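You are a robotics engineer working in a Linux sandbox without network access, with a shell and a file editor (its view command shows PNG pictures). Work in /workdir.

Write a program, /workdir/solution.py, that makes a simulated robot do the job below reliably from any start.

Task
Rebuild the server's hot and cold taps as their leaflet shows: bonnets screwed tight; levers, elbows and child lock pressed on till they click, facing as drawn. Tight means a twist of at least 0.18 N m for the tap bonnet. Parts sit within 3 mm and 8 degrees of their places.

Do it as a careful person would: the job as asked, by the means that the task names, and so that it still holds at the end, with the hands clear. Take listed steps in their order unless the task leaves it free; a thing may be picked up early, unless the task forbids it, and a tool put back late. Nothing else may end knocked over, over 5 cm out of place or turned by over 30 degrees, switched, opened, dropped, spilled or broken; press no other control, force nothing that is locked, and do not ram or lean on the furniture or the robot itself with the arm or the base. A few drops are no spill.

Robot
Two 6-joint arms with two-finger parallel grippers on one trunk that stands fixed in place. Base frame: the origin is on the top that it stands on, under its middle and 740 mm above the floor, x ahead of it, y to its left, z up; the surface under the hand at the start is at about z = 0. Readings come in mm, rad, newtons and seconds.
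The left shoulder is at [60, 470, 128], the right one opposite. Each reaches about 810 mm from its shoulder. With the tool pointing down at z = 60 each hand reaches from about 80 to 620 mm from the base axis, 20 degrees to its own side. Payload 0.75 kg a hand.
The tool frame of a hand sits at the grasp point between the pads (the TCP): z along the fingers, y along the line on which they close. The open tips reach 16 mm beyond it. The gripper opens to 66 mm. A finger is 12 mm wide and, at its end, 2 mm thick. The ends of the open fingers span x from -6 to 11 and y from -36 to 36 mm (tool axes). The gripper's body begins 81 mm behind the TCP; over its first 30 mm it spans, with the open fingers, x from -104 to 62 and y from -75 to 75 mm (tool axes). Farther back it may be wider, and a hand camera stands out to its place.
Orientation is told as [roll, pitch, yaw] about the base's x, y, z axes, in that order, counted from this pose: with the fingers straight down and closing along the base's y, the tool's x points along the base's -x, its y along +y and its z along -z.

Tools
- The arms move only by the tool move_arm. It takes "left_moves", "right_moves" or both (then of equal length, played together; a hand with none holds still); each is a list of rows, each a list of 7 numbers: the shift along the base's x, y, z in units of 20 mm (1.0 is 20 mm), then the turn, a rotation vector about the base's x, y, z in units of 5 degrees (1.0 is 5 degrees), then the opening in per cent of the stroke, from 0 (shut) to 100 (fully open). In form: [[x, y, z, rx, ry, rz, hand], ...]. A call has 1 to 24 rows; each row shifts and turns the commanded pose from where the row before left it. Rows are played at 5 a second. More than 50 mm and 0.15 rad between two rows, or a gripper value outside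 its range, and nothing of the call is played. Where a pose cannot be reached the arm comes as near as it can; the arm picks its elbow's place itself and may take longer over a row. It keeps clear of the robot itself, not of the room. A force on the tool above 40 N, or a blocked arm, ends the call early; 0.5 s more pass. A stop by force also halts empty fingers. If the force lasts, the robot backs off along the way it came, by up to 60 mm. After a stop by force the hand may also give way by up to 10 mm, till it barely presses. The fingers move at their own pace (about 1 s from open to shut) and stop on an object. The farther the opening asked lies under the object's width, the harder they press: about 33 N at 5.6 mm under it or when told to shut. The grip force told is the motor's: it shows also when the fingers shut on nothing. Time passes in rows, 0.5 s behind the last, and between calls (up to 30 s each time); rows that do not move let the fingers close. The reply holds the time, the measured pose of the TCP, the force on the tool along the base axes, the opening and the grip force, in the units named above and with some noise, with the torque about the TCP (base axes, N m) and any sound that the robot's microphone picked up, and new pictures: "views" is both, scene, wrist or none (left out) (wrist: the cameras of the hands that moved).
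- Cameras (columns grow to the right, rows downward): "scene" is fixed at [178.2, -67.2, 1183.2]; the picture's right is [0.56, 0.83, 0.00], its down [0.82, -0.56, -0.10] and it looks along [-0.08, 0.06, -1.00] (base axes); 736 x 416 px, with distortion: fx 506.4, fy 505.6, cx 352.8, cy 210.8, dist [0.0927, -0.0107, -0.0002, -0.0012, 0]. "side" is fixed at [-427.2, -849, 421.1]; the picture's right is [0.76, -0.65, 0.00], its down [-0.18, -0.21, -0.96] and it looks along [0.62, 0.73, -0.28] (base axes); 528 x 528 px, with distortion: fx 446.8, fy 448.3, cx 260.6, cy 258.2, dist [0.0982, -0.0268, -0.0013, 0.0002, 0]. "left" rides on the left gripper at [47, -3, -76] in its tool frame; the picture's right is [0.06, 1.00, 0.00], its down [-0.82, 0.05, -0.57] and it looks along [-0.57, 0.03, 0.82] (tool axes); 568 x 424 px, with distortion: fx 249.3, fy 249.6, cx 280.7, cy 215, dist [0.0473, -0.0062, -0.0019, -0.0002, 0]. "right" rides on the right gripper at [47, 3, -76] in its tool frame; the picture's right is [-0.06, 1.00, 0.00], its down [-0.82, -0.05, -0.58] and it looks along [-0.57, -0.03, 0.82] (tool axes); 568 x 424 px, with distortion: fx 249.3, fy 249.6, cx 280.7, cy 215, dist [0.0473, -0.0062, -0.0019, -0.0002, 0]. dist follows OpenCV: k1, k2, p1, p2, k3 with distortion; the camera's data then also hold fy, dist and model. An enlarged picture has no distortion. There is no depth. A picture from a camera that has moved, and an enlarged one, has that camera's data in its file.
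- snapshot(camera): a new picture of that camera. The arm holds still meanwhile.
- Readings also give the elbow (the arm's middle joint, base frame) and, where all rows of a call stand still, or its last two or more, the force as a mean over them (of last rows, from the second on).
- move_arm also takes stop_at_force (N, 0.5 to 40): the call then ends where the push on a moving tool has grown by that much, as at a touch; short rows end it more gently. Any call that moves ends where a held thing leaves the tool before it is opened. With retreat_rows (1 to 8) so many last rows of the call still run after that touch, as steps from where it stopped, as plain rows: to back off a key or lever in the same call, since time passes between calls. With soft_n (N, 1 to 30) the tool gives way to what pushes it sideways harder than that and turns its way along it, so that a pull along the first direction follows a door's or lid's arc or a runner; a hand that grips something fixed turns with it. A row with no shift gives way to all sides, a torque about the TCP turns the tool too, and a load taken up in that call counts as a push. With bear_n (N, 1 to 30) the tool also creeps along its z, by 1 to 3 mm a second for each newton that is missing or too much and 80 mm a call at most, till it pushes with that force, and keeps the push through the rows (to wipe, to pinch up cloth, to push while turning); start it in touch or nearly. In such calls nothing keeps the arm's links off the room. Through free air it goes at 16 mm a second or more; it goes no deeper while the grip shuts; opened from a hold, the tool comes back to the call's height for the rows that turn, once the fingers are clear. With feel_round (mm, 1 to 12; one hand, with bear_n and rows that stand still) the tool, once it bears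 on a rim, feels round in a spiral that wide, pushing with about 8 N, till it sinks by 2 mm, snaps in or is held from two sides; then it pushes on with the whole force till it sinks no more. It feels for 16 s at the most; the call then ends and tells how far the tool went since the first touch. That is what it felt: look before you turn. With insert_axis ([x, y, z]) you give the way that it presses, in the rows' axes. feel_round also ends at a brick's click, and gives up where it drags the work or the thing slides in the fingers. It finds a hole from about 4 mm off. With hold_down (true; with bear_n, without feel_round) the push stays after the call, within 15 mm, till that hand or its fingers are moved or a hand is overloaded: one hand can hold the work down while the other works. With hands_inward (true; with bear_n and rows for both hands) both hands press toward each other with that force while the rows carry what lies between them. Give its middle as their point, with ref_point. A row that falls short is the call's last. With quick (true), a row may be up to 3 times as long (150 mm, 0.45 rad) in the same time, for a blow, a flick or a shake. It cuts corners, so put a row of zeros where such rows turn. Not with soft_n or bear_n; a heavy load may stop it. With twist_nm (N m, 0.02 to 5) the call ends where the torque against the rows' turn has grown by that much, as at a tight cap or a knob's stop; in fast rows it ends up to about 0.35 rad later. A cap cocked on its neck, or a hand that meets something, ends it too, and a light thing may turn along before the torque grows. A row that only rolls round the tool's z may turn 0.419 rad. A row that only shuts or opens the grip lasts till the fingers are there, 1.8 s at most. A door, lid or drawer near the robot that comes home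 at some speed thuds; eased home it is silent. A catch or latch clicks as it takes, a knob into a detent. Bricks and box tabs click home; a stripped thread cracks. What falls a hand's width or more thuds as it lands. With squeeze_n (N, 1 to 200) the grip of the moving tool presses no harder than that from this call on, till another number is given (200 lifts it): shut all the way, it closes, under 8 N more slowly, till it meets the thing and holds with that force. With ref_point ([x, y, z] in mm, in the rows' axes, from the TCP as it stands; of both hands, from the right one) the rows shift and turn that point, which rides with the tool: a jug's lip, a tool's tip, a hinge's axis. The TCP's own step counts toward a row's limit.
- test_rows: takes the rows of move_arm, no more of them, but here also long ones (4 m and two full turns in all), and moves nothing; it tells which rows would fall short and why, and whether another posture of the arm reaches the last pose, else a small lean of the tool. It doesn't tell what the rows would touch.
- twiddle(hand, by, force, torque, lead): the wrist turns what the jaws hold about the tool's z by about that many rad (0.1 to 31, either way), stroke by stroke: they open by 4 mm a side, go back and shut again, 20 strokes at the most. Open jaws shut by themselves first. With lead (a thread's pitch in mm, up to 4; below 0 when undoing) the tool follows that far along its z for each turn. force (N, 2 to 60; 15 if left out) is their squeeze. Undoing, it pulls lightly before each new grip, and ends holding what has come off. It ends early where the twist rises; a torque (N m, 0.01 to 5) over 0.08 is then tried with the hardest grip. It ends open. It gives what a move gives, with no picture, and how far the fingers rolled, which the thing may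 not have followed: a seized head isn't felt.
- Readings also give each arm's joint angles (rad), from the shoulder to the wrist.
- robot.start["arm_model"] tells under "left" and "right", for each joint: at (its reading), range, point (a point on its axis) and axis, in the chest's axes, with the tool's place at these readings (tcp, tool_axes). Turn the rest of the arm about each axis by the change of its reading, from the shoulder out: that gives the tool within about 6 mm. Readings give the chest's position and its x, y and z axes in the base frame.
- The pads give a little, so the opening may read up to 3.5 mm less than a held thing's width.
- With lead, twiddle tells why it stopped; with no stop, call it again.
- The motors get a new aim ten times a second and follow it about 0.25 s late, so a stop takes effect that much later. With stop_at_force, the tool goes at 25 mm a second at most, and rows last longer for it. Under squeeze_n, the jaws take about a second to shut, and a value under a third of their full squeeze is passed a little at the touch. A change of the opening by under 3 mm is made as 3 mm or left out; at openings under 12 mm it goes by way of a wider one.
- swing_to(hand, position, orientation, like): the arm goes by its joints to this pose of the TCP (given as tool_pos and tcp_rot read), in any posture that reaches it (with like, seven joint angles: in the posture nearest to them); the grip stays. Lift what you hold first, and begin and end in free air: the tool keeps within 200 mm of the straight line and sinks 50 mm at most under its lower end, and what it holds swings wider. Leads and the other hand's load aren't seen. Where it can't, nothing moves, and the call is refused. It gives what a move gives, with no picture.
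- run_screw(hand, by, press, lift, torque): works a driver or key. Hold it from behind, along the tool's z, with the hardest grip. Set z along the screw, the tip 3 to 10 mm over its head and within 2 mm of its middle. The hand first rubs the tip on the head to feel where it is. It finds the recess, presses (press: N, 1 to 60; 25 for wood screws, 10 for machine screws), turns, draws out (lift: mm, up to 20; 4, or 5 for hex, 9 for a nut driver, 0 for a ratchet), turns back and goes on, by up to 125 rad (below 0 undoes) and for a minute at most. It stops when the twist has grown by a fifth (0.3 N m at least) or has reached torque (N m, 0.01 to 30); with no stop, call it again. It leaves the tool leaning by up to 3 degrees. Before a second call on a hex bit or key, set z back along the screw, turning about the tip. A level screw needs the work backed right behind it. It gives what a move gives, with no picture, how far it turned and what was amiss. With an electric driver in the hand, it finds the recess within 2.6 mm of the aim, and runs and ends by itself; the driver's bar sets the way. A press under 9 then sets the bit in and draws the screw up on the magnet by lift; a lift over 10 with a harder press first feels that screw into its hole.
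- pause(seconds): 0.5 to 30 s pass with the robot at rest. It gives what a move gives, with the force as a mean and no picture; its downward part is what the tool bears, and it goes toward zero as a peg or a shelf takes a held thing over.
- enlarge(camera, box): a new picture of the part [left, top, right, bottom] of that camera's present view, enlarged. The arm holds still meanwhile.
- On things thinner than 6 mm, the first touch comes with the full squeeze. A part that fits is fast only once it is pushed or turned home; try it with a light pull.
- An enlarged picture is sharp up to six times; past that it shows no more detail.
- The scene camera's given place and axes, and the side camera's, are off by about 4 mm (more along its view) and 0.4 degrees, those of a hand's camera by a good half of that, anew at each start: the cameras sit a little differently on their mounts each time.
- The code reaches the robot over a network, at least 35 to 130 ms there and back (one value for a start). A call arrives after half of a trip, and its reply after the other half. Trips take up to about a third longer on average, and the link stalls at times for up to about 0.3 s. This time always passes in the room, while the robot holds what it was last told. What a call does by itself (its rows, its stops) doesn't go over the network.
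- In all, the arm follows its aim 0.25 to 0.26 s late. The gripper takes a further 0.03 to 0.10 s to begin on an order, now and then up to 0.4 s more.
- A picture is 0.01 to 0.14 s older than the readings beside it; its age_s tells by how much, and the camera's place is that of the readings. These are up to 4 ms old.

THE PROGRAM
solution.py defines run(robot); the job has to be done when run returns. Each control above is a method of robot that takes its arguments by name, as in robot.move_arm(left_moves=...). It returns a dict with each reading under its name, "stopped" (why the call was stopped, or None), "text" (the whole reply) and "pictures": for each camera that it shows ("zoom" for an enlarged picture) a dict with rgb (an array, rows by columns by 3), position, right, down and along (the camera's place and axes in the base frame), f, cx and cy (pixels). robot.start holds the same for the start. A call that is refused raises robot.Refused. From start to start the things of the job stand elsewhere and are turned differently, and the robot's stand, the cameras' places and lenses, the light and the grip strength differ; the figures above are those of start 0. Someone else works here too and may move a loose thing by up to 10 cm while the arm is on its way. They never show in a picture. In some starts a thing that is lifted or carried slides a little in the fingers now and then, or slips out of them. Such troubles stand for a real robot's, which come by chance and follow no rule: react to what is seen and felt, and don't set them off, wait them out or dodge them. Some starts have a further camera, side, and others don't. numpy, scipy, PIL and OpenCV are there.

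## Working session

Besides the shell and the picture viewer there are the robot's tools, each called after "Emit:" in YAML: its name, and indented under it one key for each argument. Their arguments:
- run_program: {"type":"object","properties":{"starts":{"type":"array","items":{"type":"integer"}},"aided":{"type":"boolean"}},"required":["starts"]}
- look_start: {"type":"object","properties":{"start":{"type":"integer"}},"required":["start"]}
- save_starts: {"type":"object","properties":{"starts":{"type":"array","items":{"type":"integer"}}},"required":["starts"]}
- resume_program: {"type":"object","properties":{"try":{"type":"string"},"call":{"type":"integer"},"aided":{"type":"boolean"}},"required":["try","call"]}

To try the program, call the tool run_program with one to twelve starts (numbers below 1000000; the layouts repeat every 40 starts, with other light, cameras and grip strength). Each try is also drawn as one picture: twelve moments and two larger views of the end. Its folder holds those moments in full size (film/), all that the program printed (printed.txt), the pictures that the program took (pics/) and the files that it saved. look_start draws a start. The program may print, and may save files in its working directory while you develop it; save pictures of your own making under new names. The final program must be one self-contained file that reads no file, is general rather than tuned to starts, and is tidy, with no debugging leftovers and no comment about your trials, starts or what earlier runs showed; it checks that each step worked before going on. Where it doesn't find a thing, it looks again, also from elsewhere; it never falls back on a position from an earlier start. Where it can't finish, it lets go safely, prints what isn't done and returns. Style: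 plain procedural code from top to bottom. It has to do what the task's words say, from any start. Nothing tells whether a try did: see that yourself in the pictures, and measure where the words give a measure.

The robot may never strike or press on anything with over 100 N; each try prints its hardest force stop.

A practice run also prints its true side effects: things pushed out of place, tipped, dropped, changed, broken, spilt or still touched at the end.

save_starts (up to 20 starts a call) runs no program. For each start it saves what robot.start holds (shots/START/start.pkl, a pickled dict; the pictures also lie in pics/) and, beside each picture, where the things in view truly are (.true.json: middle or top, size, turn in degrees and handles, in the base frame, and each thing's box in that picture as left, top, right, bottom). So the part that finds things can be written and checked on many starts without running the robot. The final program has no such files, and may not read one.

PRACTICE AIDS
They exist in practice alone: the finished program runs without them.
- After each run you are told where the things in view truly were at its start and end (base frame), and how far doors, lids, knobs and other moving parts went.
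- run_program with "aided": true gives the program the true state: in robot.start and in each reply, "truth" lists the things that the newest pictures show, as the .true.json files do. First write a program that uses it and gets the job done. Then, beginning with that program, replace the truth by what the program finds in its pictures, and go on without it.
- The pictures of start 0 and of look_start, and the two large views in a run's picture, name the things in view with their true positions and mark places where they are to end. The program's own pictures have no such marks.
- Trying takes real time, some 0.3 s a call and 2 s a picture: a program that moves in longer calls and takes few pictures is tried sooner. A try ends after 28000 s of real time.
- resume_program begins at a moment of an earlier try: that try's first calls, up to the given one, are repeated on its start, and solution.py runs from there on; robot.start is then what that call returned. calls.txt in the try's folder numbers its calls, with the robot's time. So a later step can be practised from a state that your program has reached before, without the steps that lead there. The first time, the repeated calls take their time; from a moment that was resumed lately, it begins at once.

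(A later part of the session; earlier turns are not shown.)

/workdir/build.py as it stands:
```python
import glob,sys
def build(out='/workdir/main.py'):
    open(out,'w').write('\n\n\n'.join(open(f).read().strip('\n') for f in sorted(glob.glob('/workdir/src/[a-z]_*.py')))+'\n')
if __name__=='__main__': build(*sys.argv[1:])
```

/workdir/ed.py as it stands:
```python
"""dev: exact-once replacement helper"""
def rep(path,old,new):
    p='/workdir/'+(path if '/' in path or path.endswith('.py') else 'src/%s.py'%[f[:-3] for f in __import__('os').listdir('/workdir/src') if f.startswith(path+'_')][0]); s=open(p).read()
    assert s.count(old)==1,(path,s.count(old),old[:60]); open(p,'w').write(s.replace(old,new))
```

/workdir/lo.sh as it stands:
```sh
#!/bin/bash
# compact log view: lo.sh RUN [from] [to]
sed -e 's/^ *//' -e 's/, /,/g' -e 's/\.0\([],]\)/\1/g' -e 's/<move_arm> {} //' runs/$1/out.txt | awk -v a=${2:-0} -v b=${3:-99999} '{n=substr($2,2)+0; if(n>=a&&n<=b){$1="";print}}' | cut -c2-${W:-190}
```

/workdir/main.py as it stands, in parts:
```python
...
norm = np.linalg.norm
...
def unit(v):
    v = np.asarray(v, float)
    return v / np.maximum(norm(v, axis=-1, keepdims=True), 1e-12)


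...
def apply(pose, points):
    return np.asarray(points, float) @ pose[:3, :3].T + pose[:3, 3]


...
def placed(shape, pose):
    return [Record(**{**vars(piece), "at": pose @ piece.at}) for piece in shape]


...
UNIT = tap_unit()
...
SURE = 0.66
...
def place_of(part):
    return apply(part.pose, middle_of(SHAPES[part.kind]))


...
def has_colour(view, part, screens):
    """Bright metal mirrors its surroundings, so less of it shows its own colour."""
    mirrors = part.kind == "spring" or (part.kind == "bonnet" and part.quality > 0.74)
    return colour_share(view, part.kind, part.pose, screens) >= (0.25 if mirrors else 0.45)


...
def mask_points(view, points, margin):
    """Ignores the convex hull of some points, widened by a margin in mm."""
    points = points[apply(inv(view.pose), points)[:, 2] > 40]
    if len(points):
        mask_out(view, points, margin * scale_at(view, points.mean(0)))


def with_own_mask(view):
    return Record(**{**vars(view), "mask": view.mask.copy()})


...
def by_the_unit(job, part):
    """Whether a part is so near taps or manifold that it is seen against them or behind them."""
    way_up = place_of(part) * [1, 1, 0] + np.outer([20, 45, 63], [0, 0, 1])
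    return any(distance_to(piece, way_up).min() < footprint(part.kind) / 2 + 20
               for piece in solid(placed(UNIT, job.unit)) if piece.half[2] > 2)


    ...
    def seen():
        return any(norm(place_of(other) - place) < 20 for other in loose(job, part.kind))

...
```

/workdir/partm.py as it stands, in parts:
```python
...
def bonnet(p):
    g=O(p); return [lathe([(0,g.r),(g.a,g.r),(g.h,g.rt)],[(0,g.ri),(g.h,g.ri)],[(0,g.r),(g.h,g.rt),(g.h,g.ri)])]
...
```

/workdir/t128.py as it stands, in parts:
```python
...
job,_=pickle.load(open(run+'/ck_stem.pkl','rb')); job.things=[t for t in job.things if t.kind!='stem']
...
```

```bash
cd /workdir && ls src && cat src/h_*.py
```

```text
a_geometry.py
b_models.py
c_vision.py
d_arms.py
e_room.py
f_calibration.py
g_finding.py
h_planning.py
i_searching.py
j_handling.py
k_fastening.py
l_job.py


# ---------------------------------------------------------------------------------- planning

ROOM_FOR_FINGERS = 9.0
RELAY_COST = 3.0


def seat_of(job, name, side, height=None, turn=0):
    """The pose of a fitted part, or of one held over its place."""
    spec = KINDS[name]
    height = spec.seat if height is None else height
    return job.unit @ frame((spec.x, side * TAP_Y, height), (0, 0, turn))


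def nearest_arm(job, point):
    return min(job.arms, key=lambda arm: norm(point - arm.shoulder))


def cheapest(plans):
    return min(plans, key=lambda plan: plan.cost, default=Record(cost=np.inf))


def imagined(job, things):
    return Record(**{**vars(job), "things": things})


def posture_costs(job, arm, poses, starts, width, without=(), load=()):
    """How awkward it is to come down to some tool poses; infinite where it can't be done."""
    low, high = joints_for(arm, poses), joints_for(arm, starts)
    costs = np.full(len(poses), np.inf)
    ok = in_range(arm, low) & in_range(arm, high) & (high[:, 2] > 0.42)
    if ok.any():
        low, high = low[ok], high[ok]
        room = clearance(job, arm, np.vstack(np.linspace(low, high, 4)), width, without, load)
        room = room.reshape(4, -1)
        lean = angle_between(poses[ok, :3, 2], [0, 0, -1])
        cost = ((lean / 35) ** 2 + (low[:, 5] / 2.2) ** 2 + (low[:, 3] / 1.0) ** 2
                + (np.maximum(0.8 - high[:, 2], 0) / 0.3) ** 2 + np.maximum(low[:, 4] - 1.95, 0) * 3
                + (np.maximum(low[:, 2] - 2.5, 0) / 0.2) ** 2 * (0.5 + lean / 20)
                + 1.5 * np.exp(-room[:3].min(0).clip(-2) / 3) + 1.5 * np.exp(-room[3].clip(0) / 6)
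                + 3 * np.maximum(-room.min(0), 0))
        costs[ok] = np.where(room.min(0) > -1.5, cost, np.inf)
    for failed, penalty in job.failed_grips:
        apart = six_of(inv(failed) @ poses)
        costs += penalty * ((norm(apart[:, :3], axis=1) < 12) & (norm(apart[:, 3:], axis=1) < 0.4))
    return costs


def hover_height(part, grip):
    """How far over a grip the hand stops to look: clear of any part that may stand there."""
    top = heights_of(SHAPES[part.kind], part.pose)[1]
    return max(top + 25, 62) - apply(part.pose @ grip, PINCH)[2]


def ways_to_pick(job, arm, part, slants=(0,)):
    """The grips that an arm can take on a part, as tool poses in its frame, the cheapest first."""
    ways, leans = [], np.arange(-180, 180, 7.5)
    from_above = pose_of(FINGERS_DOWN, 0) @ frame(-PINCH)
    leaning = np.array([frame(degrees=(0, lean, 0)) for lean in leans])
    for rank, way in enumerate(KINDS[part.kind].holds):
        options = []
        for start in way.frames:
            for slant in slants if abs((part.pose @ start)[2, 1]) < 0.2 else ():
                grips = start @ leaning @ frame(degrees=(slant, 0, 0)) @ from_above
                options += [Record(grip=grip, width=way.width, sort=(rank, lean, slant))
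                            for grip, lean in zip(grips, leans) if (part.pose @ grip)[2, 2] < -0.55
                            and angle_between(grip[:3, 2], [0, 0, -1]) < way.lean]
        if options:
            poses = part.pose @ np.array([option.grip for option in options])
            above = lifted(poses, hover_height(part, options[0].grip))
            costs = posture_costs(job, arm, poses, above, way.width + ROOM_FOR_FINGERS, [part])
            for option, cost in zip(options, costs):
                option.cost = cost + way.cost + abs(option.sort[2]) / 5
            ways += [option for option in options if option.cost < np.inf]
    return sorted(ways, key=lambda way: way.cost)


def with_sight(job, costs, cameras, point, radius):
    """Adds to the cheaper costs for what the unit or the robot's body hides round a point."""
    screens = placed(UNIT, job.unit) + robot_body(job)
    around = round_about(point, radius)[[0, 1, 3, 4]]
    seeing = np.full(len(costs), np.inf)
    for i in np.argsort(costs):
        if costs[i] < seeing.min():
            seeing[i] = costs[i] + 1.5 * hidden_by(screens, around, cameras[i, :3, 3]).sum()
    return seeing


def target_of(poses, above, extra, lean=65, side=None, yielding=(), hooked=None):
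    """Poses to which a part may be brought, those from which it comes, and their extra costs.
    lean: the most that the tool may lean; side: the tap; yielding: things that may be brushed;
    hooked: the spring into which a stem is put."""
    return Record(poses=poses, above=above, extra=np.array(extra), lean=lean, side=side,
                  yielding=list(yielding), hooked=hooked)


def goal_costs(job, arm, part, grip, width, target, more_lean=0):
    """How awkward each of a target's poses is for a part that is held in some grip."""
    grip = grip @ KINDS[part.kind].cant
    poses, above = target.poses @ grip, target.above @ grip
    if target.hooked:
        load = covering_balls(placed(SHAPES[part.kind], inv(grip)), 0.5)
        costs = posture_costs(job, arm, poses, above, width, [part, target.hooked], load)
        costs = with_sight(job, costs + target.extra, poses @ arm.mount, place_of(target.hooked), 5)
    else:
        costs = posture_costs(job, arm, poses, above, width + KINDS[part.kind].opens,
                              [part] + target.yielding) + target.extra
    lean = angle_between(poses[:, :3, 2], [0, 0, -1])
    return np.where(lean < target.lean + more_lean, costs, np.inf)


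def plan_move(job, arm, part, ways, target, *further):
    """The best of some grips with which the arm can bring a part to a target, and further ones."""
    best, tried = Record(cost=np.inf), set()
    for way in ways:
        if way.cost + target.extra.min() >= best.cost:
            break
        if not (KINDS[part.kind].round and way.sort in tried):
            tried.add(way.sort)
            cost = way.cost + sum(goal_costs(job, arm, part, way.grip, way.width, each).min()
                                  for each in (target, *further))
            best = cheapest([best, Record(cost=cost, arm=arm, part=part, way=way, target=target,
                                          held=None)])
    return best


def tap_target(job, name, side):
    """The poses in which a part may be let go on its tap; a wrong heading costs extra."""
    spec, turns = KINDS[name], np.arange(-180, 180, 15)
    poses = np.array([seat_of(job, name, side, spec.let_go, turn) for turn in turns])
    extra = np.where(spec.round | (turns == 0), 0, 1.5 + np.abs(turns) / 90)
    return target_of(poses, lifted(poses, spec.clear + 14 - spec.let_go), extra, spec.lean, side,
                     [part for part in job.things if name == "ring" and part.side == side])


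def plan_fitting(job, part, side):
    target = tap_target(job, part.kind, side)
    return cheapest(plan_move(job, arm, part, ways_to_pick(job, arm, part), target)
                    for arm in job.arms)


def free_spots(job, part, side):
    """A few places on the top, well apart, where a part for some tap can be put down."""
    spots = np.array([(x, y, 0.0) for x in range(0, 460, 20) for y in range(-340, 341, 20)])
    room = np.min([distance_to(piece, spots + [0, 0, height]) for height in (5, 100)
                   for piece, _ in obstacles(job, [part])], 0) - footprint(part.kind) / 2
    far = [norm((spots - nearest_arm(job, place).shoulder)[:, :2], axis=1)
           for place in (place_of(part), seat_of(job, part.kind, side)[:3, 3])]
    costs = np.maximum(np.abs(np.array(far) - 380) - 90, 0).sum(0) + 3 * np.maximum(70 - room, 0)
    chosen = []
    for i in np.argsort(costs):
        if room[i] > 25 and len(chosen) < 4 and all(norm(spots[i] - s) > 90 for s in chosen):
            chosen.append(spots[i])
    return chosen


def onward_cost(job, part, side):
    """What it takes to go on from a pose: to fit the part, or else to stand it upright first."""
    halfway = [way.cost + RELAY_COST + 4 for arm in job.arms for way in ways_to_pick(job, arm, part)
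               if way.grip[2, 2] < -0.62 and part.pose[2, 2] < 0.5]
    return min([plan_fitting(job, part, side).cost, 20] + halfway)


def relay_choices(job, part, side):
    """Ways to put a part down, the best first: a rest, places, and the cost under which a plan
    found before will do."""
    spec, spots = KINDS[part.kind], free_spots(job, part, side)
    lying = [rest for rest in spec.rests if abs(resting(part.kind, rest)[2, 2]) < 0.2]
    lying.sort(key=lambda rest: -(resting(part.kind, rest)[2] @ part.pose[2]))
    choices = [(UPRIGHT, spots, 16)] + [(rest, [spot], 22 if i else 16)
                                        for i, spot in enumerate(spots) for rest in lying]
    if spec.topples and part.pose[2, 2] < (0.5 if spec.round else -0.5):
        choices = [(rest, spots, 30) for rest in spec.topples]
    choices += [(rest, spots, 30) for rest in spec.rests if rest[0] == 180]
    return choices if spots else []


def relay_target(job, part, side, rest, spots):
    """A part's poses at rest on some spots. A round one can be laid down on any side."""
    name, spec, poses, extra = part.kind, KINDS[part.kind], [], []
    others = imagined(job, [other for other in job.things if other is not part])
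    laid_down = spec.round and rest[1] and abs(part.pose[2, 2]) > 0.5
    spins = [frame(degrees=(0, 0, spin)) for spin in range(0, 360, 15 if laid_down else 360)]
    for spot, turn in product(spots, range(0, 360, 30)):
        pose = frame(spot, (0, 0, turn)) @ resting(name, rest)
        if rest in spec.topples or rest[0] == 180:
            onward = 10
        elif turn == 0 or not (rest == UPRIGHT and spec.round):
            onward = onward_cost(others, thing(name, pose), side)
        poses += [pose @ spin for spin in spins]
        extra += [RELAY_COST + onward] * len(spins)
    return target_of(np.array(poses), lifted(np.array(poses), 40), extra)


def plan_relay(job, part, side):
    """Where to put a part down so that it can be fitted, or stood upright, more easily."""
    best, ways = cheapest([]), [ways_to_pick(job, arm, part) for arm in job.arms]
    if not any(ways):
        ways = [ways_to_pick(job, arm, part, (-20, -10, 10, 20)) for arm in job.arms]
    for rest, spots, good_enough in relay_choices(job, part, side) if any(ways) else ():
        if best.cost >= good_enough:
            target = relay_target(job, part, side, rest, spots)
            best = cheapest([best] + [plan_move(job, arm, part, own, target)
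                                      for arm, own in zip(job.arms, ways)])
    return best


def shut_in(job, spring):
    """Whether a spring stands under a tap, or so near the unit that the fingers hardly fit."""
    if spring.pose[2, 2] < 0.9:
        return False
    way_up = place_of(spring) + np.outer(np.arange(10, 70, 5), [0, 0, 1])
    stems = [thing("stem", seat_of(job, "stem", side), doubt=0.5) for side in (HOT, COLD)]
    ways = [way for arm in job.arms for way in ways_to_pick(imagined(job, stems), arm, spring)]
    return cheapest(ways).cost > 5 or any(distance_to(piece, way_up).min() < 7.5
                                          for piece in solid(placed(UNIT, job.unit)))


def plan_hooking(job, spring):
    """How to put a stem's end into a spring, at a slant where there is no room above it."""
    poses, extra = [], []
    for tilt, axis in [(0, np.zeros(3)), *product((12, 24, 34), level_ways(30))]:
        slanted = frame(spring.pose[:3, 3] + [0, 0, 12], tilt * axis)
        poses += [slanted @ frame((0, 0, tilt / 10 - 6), (0, 0, turn))
                  for turn in range(0, 360, 30)]
        extra += [tilt / 15] * 12
    target = target_of(np.array(poses), np.array(poses) @ frame((0, 0, 75)), extra, hooked=spring)
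    onward = tap_target(job, "stem", wanted(job, "stem")[0])
    return cheapest(
        plan_move(job, arm, stem, [way for way in ways_to_pick(job, arm, stem) if way.sort[0] == 1
                                   and abs(way.sort[1]) < 31], target, onward)
        for stem in likeliest(job, "stem") for arm in job.arms)


def likeliest(job, name):
    return sorted(loose(job, name), key=lambda part: -part.quality)[:len(wanted(job, name))]


def choose_plan(job, name):
    """The next move for the parts of one kind: which of them goes to which tap, and how."""
    sides = wanted(job, name)
    for spring in likeliest(job, "spring") if name == "stem" else ():
        plan = plan_hooking(job, spring) if shut_in(job, spring) else cheapest([])
        if plan.cost < np.inf:
            return plan
    pairings = [[(part, side, plan_fitting(job, part, side))
                 for part, side in zip(likeliest(job, name), order)]
                for order in (sides, sides[::-1])[:len(sides)]]
    pairing = min(pairings, key=lambda pairs: sum(min(plan.cost, 12) for _, _, plan in pairs))
    for part, side, plan in sorted(pairing, key=lambda pair: pair[2].cost):
        if plan.cost > RELAY_COST + 1:
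            plan = cheapest([plan, plan_relay(job, part, side)])
        if plan.cost < np.inf:
            return plan
    return None
```

```bash
cd /workdir && cat t125.py; echo -----; cat t126.py; echo -----; cat t127.py; nproc
```

```text
import sys,glob,json,cv2,numpy as np,importlib.util
from multiprocessing import Pool
import main as S
cv2.setNumThreads(1)
num=lambda f:int(f.split('/')[-1].split('_')[0])
def load(f):
    c=json.load(open(f)); c['rgb']=cv2.imread(f[:-5]+'.png')[...,::-1].copy(); c.setdefault('f',c.get('fx')); return c
def variant(job,view,how):
    view,plate=S.with_own_mask(view),S.placed(S.UNIT,job.unit)[1]
    corners=S.apply(plate.at,plate.half*[(1,1,1),(1,-1,1),(-1,-1,1),(-1,1,1)])
    if how=='disc': return S.without_rim(job,view,'stem')
    if how=='none': return view
    for c,a,b in zip(corners,np.roll(corners,1,0),np.roll(corners,-1,0)):
        for o in (a,b):
            line=np.linspace(c,c+S.unit(o-c)*(16 if how=='thin' else S.norm(o-c)),4); S.mask_points(view,np.vstack([line,line*[1,1,0]]),1.0)
    return view
def one(run):
    n0=int(run.split('start')[1]); fs=sorted(glob.glob(run+'/pics/*.json'),key=num)
    start=__import__('pickle').load(open('shots/%d/start.pkl'%(n0%40),'rb'))
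    truth=[t['centre'] for t in json.load(open('shots/%d/pics/000_scene.true.json'%(n0%40)))['things'] if t['name']=='valve stem']
    job=S.Record(arms=[S.make_arm(start,h) for h in S.HANDS],unit=None,things=[],dropped=set(),found_empty=[])
    for a in job.arms: a.q=S.drawn_in(0.3*a.side); a.pose=S.tool_pose(a,a.q)
    sc=[f for f in fs if 'scene' in f and num(f)<70][-1]; v=S.make_view(load(sc)); S.find_unit(job,v)
    if job.unit is None: return run+' no unit'
    job.unit=S.locate(v,S.UNIT,[job.unit],25,2,(15,15,5,.5,.5,2)).pose
    plate=S.placed(S.UNIT,job.unit)[1]; corners=S.apply(plate.at,plate.half*[(1,1,1),(1,-1,1),(-1,-1,1),(-1,1,1)])
    res={h:[] for h in ('disc',)}
    for f in fs:
        if 'zoom' not in f or not num(sc)<num(f)<num(sc)+17: continue
        c=load(f)
        if S.norm(np.array(c['position'])-v.pose[:3,3])>1: continue
        view=S.make_view(c)
        if not S.in_sight(view,corners).any(): continue
        S.mask_known(job,view)
        for h in res:
            seen=variant(job,view,h)
            for px in S.likely_pixels(job,seen,'stem'):
                if S.norm((S.on_plane(seen,px,11)-plate.at[:3,3])[:2])>180: continue
                p=S.identify(job,seen,'stem',px,S.UPRIGHT)
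                if p:
                    at=S.place_of(p); true=min(S.norm((at-t)[:2]) for t in truth+[[9e3,0,0]])<20
                    res[h].append('%s%.2f%s'%('T' if true else 'F',p.quality,'c' if S.norm((corners-at)[:,:2],axis=1).min()<25 else ''))
    return run[5:]+' '+' | '.join(' '.join(res[h]) for h in res)
if __name__=='__main__':
    for r in Pool(2).imap(one,sorted(glob.glob('runs/07[578]_start*'))): print(r,flush=True)
-----
import sys,glob,json,cv2,pickle,numpy as np
from multiprocessing import Pool
import main as S
from t125 import load,num
cv2.setNumThreads(1)
def variant(job,view,how):
    view,plate=S.with_own_mask(view),S.placed(S.UNIT,job.unit)[1]
    corners=S.apply(plate.at,plate.half*[(1,1,1),(1,-1,1),(-1,-1,1),(-1,1,1)])
    if how=='disc': return S.without_rim(job,view,'stem')
    if how=='none': return view
    for c,a,b in zip(corners,np.roll(corners,1,0),np.roll(corners,-1,0)):
        for o in (a,b):
            line=np.linspace(c,c+S.unit(o-c)*16,4); S.mask_points(view,np.vstack([line,line*[1,1,0]]),float(how))
    return view
def one(run):
    n0=int(run.split('start')[1]); fs=sorted(glob.glob(run+'/pics/*.json'),key=num)
    truth=[t['centre'] for t in json.load(open('shots/%d/pics/000_scene.true.json'%(n0%40)))['things'] if t['name']=='valve stem']
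    job,_=pickle.load(open(run+'/ck_cup.pkl','rb')); job.things=[]
    plate=S.placed(S.UNIT,job.unit)[1]; corners=S.apply(plate.at,plate.half*[(1,1,1),(1,-1,1),(-1,-1,1),(-1,1,1)])
    res={h:[] for h in ('disc','1','2','none')}; count=0
    for f in fs:
        if 'true' in f or not 40<num(f)<420 or 'zoom' not in f: continue
        c=load(f)
        if c['position'][2]>400: continue
        best=None
        for a in job.arms:
            read=S.camera_pose(c)@S.inv(a.given_mount); q=S.joints_for(a,read)
            if not S.in_range(a,q+a.offsets): continue
            pose=S.tool_pose(a,q+a.offsets)@a.mount; v=S.make_view(S.shrunk(c,560),pose)
            if not (S.in_sight(v,corners)&~S.hidden_by(S.placed(S.UNIT[:1]+S.UNIT[2:],job.unit),corners,pose[:3,3])).any(): continue
            fo=S.fit(v,S.UNIT,job.unit,job.unit,(.5,.5,.5,.1,.1,.1),widths=(3,2,1))
            if fo.quality>.35 and (best is None or fo.quality>best[0]): best=fo.quality,v,a,q
        if best is None: continue
        _,view,a,q=best; count+=1
        if count>14: break
        for o in job.arms: o.q=S.drawn_in(.3*o.side)
        a.q=q+a.offsets; S.mask_known(job,view)
        for h in res:
            seen=variant(job,view,h)
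            for px in S.likely_pixels(job,seen,'stem'):
                if S.norm((S.on_plane(seen,px,11)-corners)[:,:2],axis=1).min()>35: continue
                p=S.identify(job,seen,'stem',px,S.UPRIGHT)
                if p:
                    at=S.place_of(p); true=min(S.norm((at-t)[:2]) for t in truth+[[9e3,0,0]])<12
                    res[h].append('%s%.2f@%d'%('T' if true else 'F',p.quality,num(f)))
    return run[5:]+' %d: '%count+' | '.join(' '.join(res[h]) for h in res)
if __name__=='__main__':
    for r in Pool(2).imap(one,sorted(glob.glob('runs/07[36]_start*'))): print(r,flush=True)
-----
import sys,glob,json,cv2,pickle,numpy as np
import main as S, harness as H
from t125 import load,num,variant
run='runs/080_start2149'; fs=sorted(glob.glob(run+'/pics/*.json'),key=num); fs=[f for f in fs if 'true' not in f]
start=pickle.load(open('shots/29/start.pkl','rb'))
job=S.Record(arms=[S.make_arm(start,h) for h in S.HANDS],unit=None,things=[],dropped=set(),found_empty=[])
for a in job.arms: a.q=S.drawn_in(0.3*a.side); a.pose=S.tool_pose(a,a.q)
v=S.make_view(load(run+'/pics/043_scene.json')); S.find_unit(job,v); job.unit=S.locate(v,S.UNIT,[job.unit],25,2,(15,15,5,.5,.5,2)).pose
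P=S.apply(job.unit,(85,-119,26)); tiles=[]
loc=S.locate
def L(*a,**k):
    r=loc(*a,**k); print('     locate q%.2f n%d'%(r.quality,r.count),np.round(S.apply(S.inv(job.unit),r.pose[:3,3]),1),'col %.2f'%S.colour_share(a[0],'stem',r.pose),'share %.2f'%S.share_in_sight(a[0],S.thing('stem',r.pose))); return r
S.locate=L
for n in (53,54):
    view=S.make_view(load(run+'/pics/%03d_zoom.json'%n)); raw=S.with_own_mask(view); S.mask_known(job,view)
    for h in ('disc','none'):
        seen=variant(job,view,h); print(n,h)
        pk=S.likely_pixels(job,seen,'stem')
        for px in pk:
            if S.norm((S.on_plane(seen,px,11)-P)[:2])<35:
                print('   peak',np.round(S.apply(S.inv(job.unit),S.on_plane(seen,px,11)))); p=S.identify(job,seen,'stem',px,S.UPRIGHT); print('   ->',p and (round(p.quality,2),p.glimpsed))
        im=view.rgb[...,::-1].copy(); im[seen.mask>0]=im[seen.mask>0]//2+np.array([100,0,0],np.uint8)
        for px in pk: cv2.circle(im,tuple(int(x) for x in px),2,(0,0,255),-1)
        u=S.pixels(view,P).astype(int); im=np.pad(im,((80,80),(80,80),(0,0)))[u[1]:u[1]+160,u[0]:u[0]+160]; tiles.append(cv2.resize(im,(340,340)))
cv2.imwrite('tmp/a.png',np.hstack(tiles))
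2
```

```bash
cd /workdir && cat src/i_searching.py; W=160 ./lo.sh 081 2>/dev/null | head -60
```

```text
# --------------------------------------------------------------------------------- searching

def scene_view(job, window=None):
    """The scene camera's picture, or a part of it, with that camera's place corrected."""
    if window is None:
        picture = job.robot.snapshot(camera="scene")["pictures"]["scene"]
    else:
        picture = job.robot.enlarge(camera="scene", box=window)["pictures"]["zoom"]
    return make_view(picture, job.scene_shift @ camera_pose(picture))


def find_unit(job, view):
    poses = [frame((x, y, 0), (0, 0, turn))
             for x in (120, 260, 400) for y in (-130, 0, 130) for turn in range(-16, 17, 8)]
    found = locate(view, UNIT, poses, 90, 3, (15, 15, 0.1, 0.01, 0.01, 5), keep=4)
    if found.quality > 0.55 and found.count > 200:
        job.unit = found.pose


def find_leaflet(job, view):
    poses = [frame((x, y, 0), (0, 0, turn))
             for x in (400, 520) for y in (-150, 0, 150) for turn in range(-15, 16, 3)]
    found = locate(view, SHAPES["leaflet"], poses, 90, 6, (15, 15, 0.1, 0.01, 0.01, 5), keep=5)
    if found.quality > 0.65 and found.count > 50:
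        forget(job, loose(job, "leaflet"))
        job.things.append(thing("leaflet", found.pose, doubt=10))


def find_fixtures(job):
    """Finds the tap unit and the leaflet roughly: from above, or else with the hands' cameras."""
    for arm in [None] + job.arms:
        if arm:
            take_turn(job, arm)
            travel(job, arm, drawn_in(-0.8 * arm.side))
        view = hand_view(job, arm) if arm else scene_view(job)
        if job.unit is None:
            find_unit(job, view)
        if not loose(job, "leaflet"):
            find_leaflet(job, view)
        if job.unit is not None and loose(job, "leaflet"):
            break
    return job.unit is not None


def align_scene(job):
    """Corrects the scene camera's place by the tap unit, which the arms have measured."""
    view = scene_view(job)
    found = locate(view, UNIT, [job.unit], 25, 2, (15, 15, 5, 0.5, 0.5, 2))
    if found.quality > 0.55:
        job.scene_shift = job.unit @ inv(found.pose)
        view.pose = job.scene_shift @ view.pose
        find_leaflet(job, view)
    return view


def go_look(job, arm, point, distance, anew=False):
    """Brings the open hand's camera to where it has a free sight of a point and round it; anew:
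    from another side."""
    take_turn(job, arm)
    poses = np.array([pointing(arm, point, lean, roll, (12, 0, distance))
                      for lean in range(-30, 46, 15) for roll in range(-150, 151, 30)])
    q = joints_for(arm, poses)
    turn = np.abs(q[:, 5] - arm.q[5])
    costs = posture_costs(job, arm, poses, poses, STROKE) + 0.3 * turn + 6 * anew * (turn < 1.3)
    if point[2] < MANIFOLD_Z:
        costs = with_sight(job, costs, poses @ arm.mount, point, 16)
    return costs.min() < np.inf and travel(job, arm, q[costs.argmin()], STROKE)


def confirm(job, view, part):
    """Notes a find anew if a close picture shows it plainly, though against the unit."""
    view, screens = without_unit(job, view, place_of(part)), unit_pieces(job)
    found = locate(view, SHAPES[part.kind], [part.pose], 7, 0.6, RESTING, screens)
    least = np.clip(1.4 - part.quality, 0.55, 0.72)
    part = thing(part.kind, found.pose, max(found.quality, 0.72))
    if found.quality > least and found.count > 50 and has_colour(view, part, screens):
        part.near = True
        note(job, part)


def search_plate(job):
    """Looks from above for a stem that stands on the plate, against the unit or behind it."""
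    plate, screens = placed(UNIT, job.unit)[1], unit_pieces(job)
    u = np.clip(pixels(job.scene, hull_points(plate)), 12, np.array(job.scene.size) - 12)
    view = scene_view(job, [int(x) for x in np.r_[u.min(0) - 12, u.max(0) + 12]])
    view = without_unit(job, view, plate.at[:3, 3])
    mask_robot(job, view)
    for other in job.things:
        if other.kind in KINDS and other.quality > SURE:
            mask_points(view, apply(other.pose, inner_points(SHAPES[other.kind])), 3)
    spots = apply(plate.at, [(x, y, 2) for x in range(-63, 64, 9) for y in range(-108, 109, 9)])

    def room_at(spot):
        return min(distance_to(piece, spot + [(0, 0, 15), (0, 0, 48)]).min() for piece in screens)

    poses = [frame(spot) for spot in spots if room_at(spot) > 4]
    found = locate(view, SHAPES["stem"], poses, 4.5, 0.8, RESTING, screens, keep=10)
    part = thing("stem", found.pose, found.quality)
    plain = found.quality > 0.6 and found.count > 40 and has_colour(view, part, screens)
    if plain and room_at(found.pose[:3, 3]) > 2.5:
        part.quality = 0.5 if refuted(job, part) else part.quality
        note(job, part)


def look_closer(job, part, arm=None):
    """Replaces a find by what a close picture shows there."""
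    place = place_of(part)
    arm = arm or nearest_arm(job, place)

    def seen():
        return any(norm(place_of(other) - place) < 20 for other in loose(job, part.kind))

    arrived = go_look(job, arm, place, 100)
    forget(job, [part])
    if arrived:
        view = hand_view(job, arm, round_about(place, 65))
        scan(job, with_own_mask(view))
        if not seen() and by_the_unit(job, part):
            confirm(job, view, part)
    if not seen():
        job.found_empty.append(place)


def table_spots(job):
    """Points on the top where a part may lie."""
    spots = np.array([(x, y, 10.0) for x in range(-120, 630, 30) for y in range(-540, 541, 30)])
    free = within_reach(job, spots)
    for piece in robot_body(job) + placed(UNIT[:1], job.unit):
        free &= distance_to(piece, spots) > 4
    for leaflet in loose(job, "leaflet"):
        x, y, _ = apply(inv(leaflet.pose), spots).T
        free &= (x < 0) | (np.abs(y) > 215)
    return spots[free]


def unseen_in(view, spots):
    seen = [in_sight(view, spots + offset) for offset in round_about(np.zeros(3), 12)]
    return spots[~np.all(seen, 0)]


def missing(job, names):
    return [name for name in names
            if sum(part.quality > SURE for part in loose(job, name)) < len(wanted(job, name))]


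def clear_doubts(job, names):
    """Has a close look at doubtful finds, the likeliest first, while such parts are missing."""
    for name in names:
        for part in sorted(loose(job, name), key=lambda part: -part.quality):
            noted = any(part is other for other in job.things)
            if noted and part.quality <= SURE and missing(job, [name]):
                look_closer(job, part)


def search(job, names, everywhere):
    """Looks for parts of some kinds: from above, then with the hands, either where that view is
    blocked or everywhere."""
    for arm in job.arms:
        park(job, arm)
    spots = unseen = table_spots(job)
    size, u = np.array(job.scene.size), pixels(job.scene, spots)
    for corner in np.ndindex(4, 4):
        low = np.array(corner) / 3 * 0.7 * size
        if ((u > low) & (u < low + 0.3 * size)).all(1).sum() > 3:
            view = scene_view(job, [int(x) for x in np.r_[low, low + 0.3 * size]])
            scan(job, view, names)
            unseen = unseen_in(view, unseen)
    if "stem" in missing(job, names):
        search_plate(job)
    clear_doubts(job, names)
    unseen = spots if everywhere else unseen
    while len(unseen) and missing(job, names):
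        crowd = (norm(unseen[:, None] - unseen, axis=2) < 80).sum(1)
        spot = unseen[np.argmax(crowd * np.exp(-norm(unseen - job.unit[:3, 3], axis=1) / 120))]
        arm = nearest_arm(job, spot)
        if go_look(job, arm, spot, 150):
            view = hand_view(job, arm, round_about(spot, 100))
            scan(job, view, names)
            unseen = unseen_in(view, unseen)
            clear_doubts(job, names)
        unseen = unseen[norm(unseen - spot, axis=1) > 50]
    job.dropped.update(missing(job, names))
    for name in KINDS:
        surplus = sorted(loose(job, name), key=lambda part: -part.quality)[len(wanted(job, name)):]
        forget(job, [part for part in surplus if part.quality < 0.75])
```

```bash
cd /workdir && cat > tmp/e.py <<'EOF'
from ed import rep
rep('g','''def without_rim(job, view, name):
    """A view that ignores the plate's rim, which looks like the end of a lying bonnet, or at
    least its corners, which look like a stem's collar."""
    view, plate = with_own_mask(view), placed(UNIT, job.unit)[1]
    corners = apply(plate.at, plate.half * [(1, 1, 1), (1, -1, 1), (-1, -1, 1), (-1, 1, 1)])
    for way in (1, -1) if name in ("bonnet", "stem") else ():
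        others = np.roll(corners, way, 0)
        ends = others if name == "bonnet" else corners + 16 * unit(others - corners)
        for edge in np.linspace(corners, ends, 8, axis=1):
            mask_points(view, np.vstack([edge, edge * [1, 1, 0]]), 2)
    return view
''','''def plate_corners(job):
    plate = placed(UNIT, job.unit)[1]
    return apply(plate.at, plate.half * [(1, 1, 1), (1, -1, 1), (-1, -1, 1), (-1, 1, 1)])


def without_rim(job, view):
    """A view that ignores the plate's rim, which looks like the end of a lying bonnet."""
    view, corners = with_own_mask(view), plate_corners(job)
    for edge in np.linspace(corners, np.roll(corners, 1, 0), 8, axis=1):
        mask_points(view, np.vstack([edge, edge * [1, 1, 0]]), 2)
    return view


def stem_at_corner(job, part):
    """Whether a find is a stem at a corner of the plate, which looks a little like its collar."""
    gaps = norm((plate_corners(job) - place_of(part))[:, :2], axis=1)
    return part.kind == "stem" and gaps.min() < 25
''')
rep('g','''    if part.quality < 0.5 or not has_colour(view, part, screens):
        return None
''','''    least = SURE if stem_at_corner(job, part) else 0.5
    if part.quality < least or not has_colour(view, part, screens):
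        return None
''')
rep('g','''            seen = without_rim(job, view, name)
''','''            seen = without_rim(job, view) if name == "bonnet" else view
''')
rep('i','''        if not seen() and by_the_unit(job, part):
''','''        if not seen() and (by_the_unit(job, part) or stem_at_corner(job, part)):
''')
EOF
./py tmp/e.py && python build.py && diff good_077.py main.py; sed -i "s/if how=='disc': return S.without_rim(job,view,'stem')/if how=='disc': return view/" t125.py; sed -i "s/for h in ('disc','none')/for h in ('disc',)/" t128.py; time ./py t128.py; ls runs/081_start2149 runs/080_start2149 | head -60
```

```text
1173,1182c1173,1182
< def without_rim(job, view, name):
<     """A view that ignores the plate's rim, which looks like the end of a lying bonnet, or at
<     least its corners, which look like a stem's collar."""
<     view, plate = with_own_mask(view), placed(UNIT, job.unit)[1]
<     corners = apply(plate.at, plate.half * [(1, 1, 1), (1, -1, 1), (-1, -1, 1), (-1, 1, 1)])
<     for side in np.linspace(corners, np.roll(corners, 1, 0), 8, axis=1):
<         if name == "bonnet":
<             mask_points(view, np.vstack([side, side * [1, 1, 0]]), 2)
<         elif name == "stem":
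<             mask_points(view, np.vstack([side[0], side[0] * [1, 1, 0]]), 11)
---
> def plate_corners(job):
>     plate = placed(UNIT, job.unit)[1]
>     return apply(plate.at, plate.half * [(1, 1, 1), (1, -1, 1), (-1, -1, 1), (-1, 1, 1)])
> 
> 
> def without_rim(job, view):
>     """A view that ignores the plate's rim, which looks like the end of a lying bonnet."""
>     view, corners = with_own_mask(view), plate_corners(job)
>     for edge in np.linspace(corners, np.roll(corners, 1, 0), 8, axis=1):
>         mask_points(view, np.vstack([edge, edge * [1, 1, 0]]), 2)
1185a1186,1191
> def stem_at_corner(job, part):
>     """Whether a find is a stem at a corner of the plate, which looks a little like its collar."""
>     gaps = norm((plate_corners(job) - place_of(part))[:, :2], axis=1)
>     return part.kind == "stem" and gaps.min() < 25
> 
> 
1303c1309,1310
<     if part.quality < 0.5 or not has_colour(view, part, screens):
---
>     least = SURE if stem_at_corner(job, part) else 0.5
>     if part.quality < least or not has_colour(view, part, screens):
1369c1376
<             seen = without_rim(job, view, name)
---
>             seen = without_rim(job, view) if name == "bonnet" else view
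1759c1766
<         if not seen() and by_the_unit(job, part):
---
>         if not seen() and (by_the_unit(job, part) or stem_at_corner(job, part)):
109 disc
     locate q0.85 n174 [ 8.510e+01 -1.173e+02 -1.000e-01] col 1.00 share 0.99
   -> (0.85, False)
109 confirm
     locate q0.84 n240 [ 8.500e+01 -1.173e+02 -1.000e-01] col 1.00 share 0.87
   -> True
124 disc
     locate q0.75 n172 [  85.  -117.3    0. ] col 1.00 share 0.99
   -> (0.75, False)
124 confirm
     locate q0.75 n212 [  85.  -117.3    0. ] col 1.00 share 0.87
   -> True
159 disc
     locate q0.86 n144 [  84.8 -117.2    0. ] col 0.99 share 0.85
   -> (0.86, False)
159 confirm
     locate q0.86 n177 [  84.7 -117.3    0. ] col 0.99 share 0.83
   -> True
410 disc
     locate q0.84 n153 [ 8.490e+01 -1.175e+02  1.000e-01] col 1.00 share 0.98
   -> (0.84, False)
410 confirm
     locate q0.80 n184 [ 8.490e+01 -1.175e+02  1.000e-01] col 1.00 share 0.87
   -> True
431 disc
     locate q0.79 n154 [ 8.490e+01 -1.176e+02  1.000e-01] col 1.00 share 0.99
   -> (0.79, False)
431 confirm
     locate q0.80 n196 [ 8.500e+01 -1.176e+02  1.000e-01] col 1.00 share 0.82
   -> True
496 disc
     locate q0.76 n169 [  84.8 -117.5    0. ] col 1.00 share 1.00
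   -> (0.76, False)
496 confirm
     locate q0.83 n189 [ 8.500e+01 -1.175e+02 -1.000e-01] col 1.00 share 0.93
   -> True
runs/080_start2149:
__pycache__
calls.pkl
calls.txt
film
film.png
fits
held.pkl
main_used.py
out.txt
pics
printed.txt
solution.py

runs/081_start2149:
__pycache__
calls.pkl
calls.txt
ck_cup.pkl
ck_stem.pkl
film
film.png
fits
held.pkl
main_used.py
out.txt
pics
printed.txt
solution.py
real	0m2.053s
user	0m2.067s
sys	0m0.122s
```

```bash
cd /workdir && cp main.py cand_082.py && cp main.py solution.py && ./py -c "import solution; print('ok', solution.run)" && awk 'length>100' solution.py | wc -l && grep -nE "open\(|pickle|truth|import " solution.py
```

```text
ok <function run at 0x7fcd99d64680>
0
6:from collections import Counter
7:from itertools import product
8:from types import SimpleNamespace as Record
10:import cv2
11:import numpy as np
12:from scipy.optimize import least_squares
13:from scipy.spatial.transform import Rotation
```

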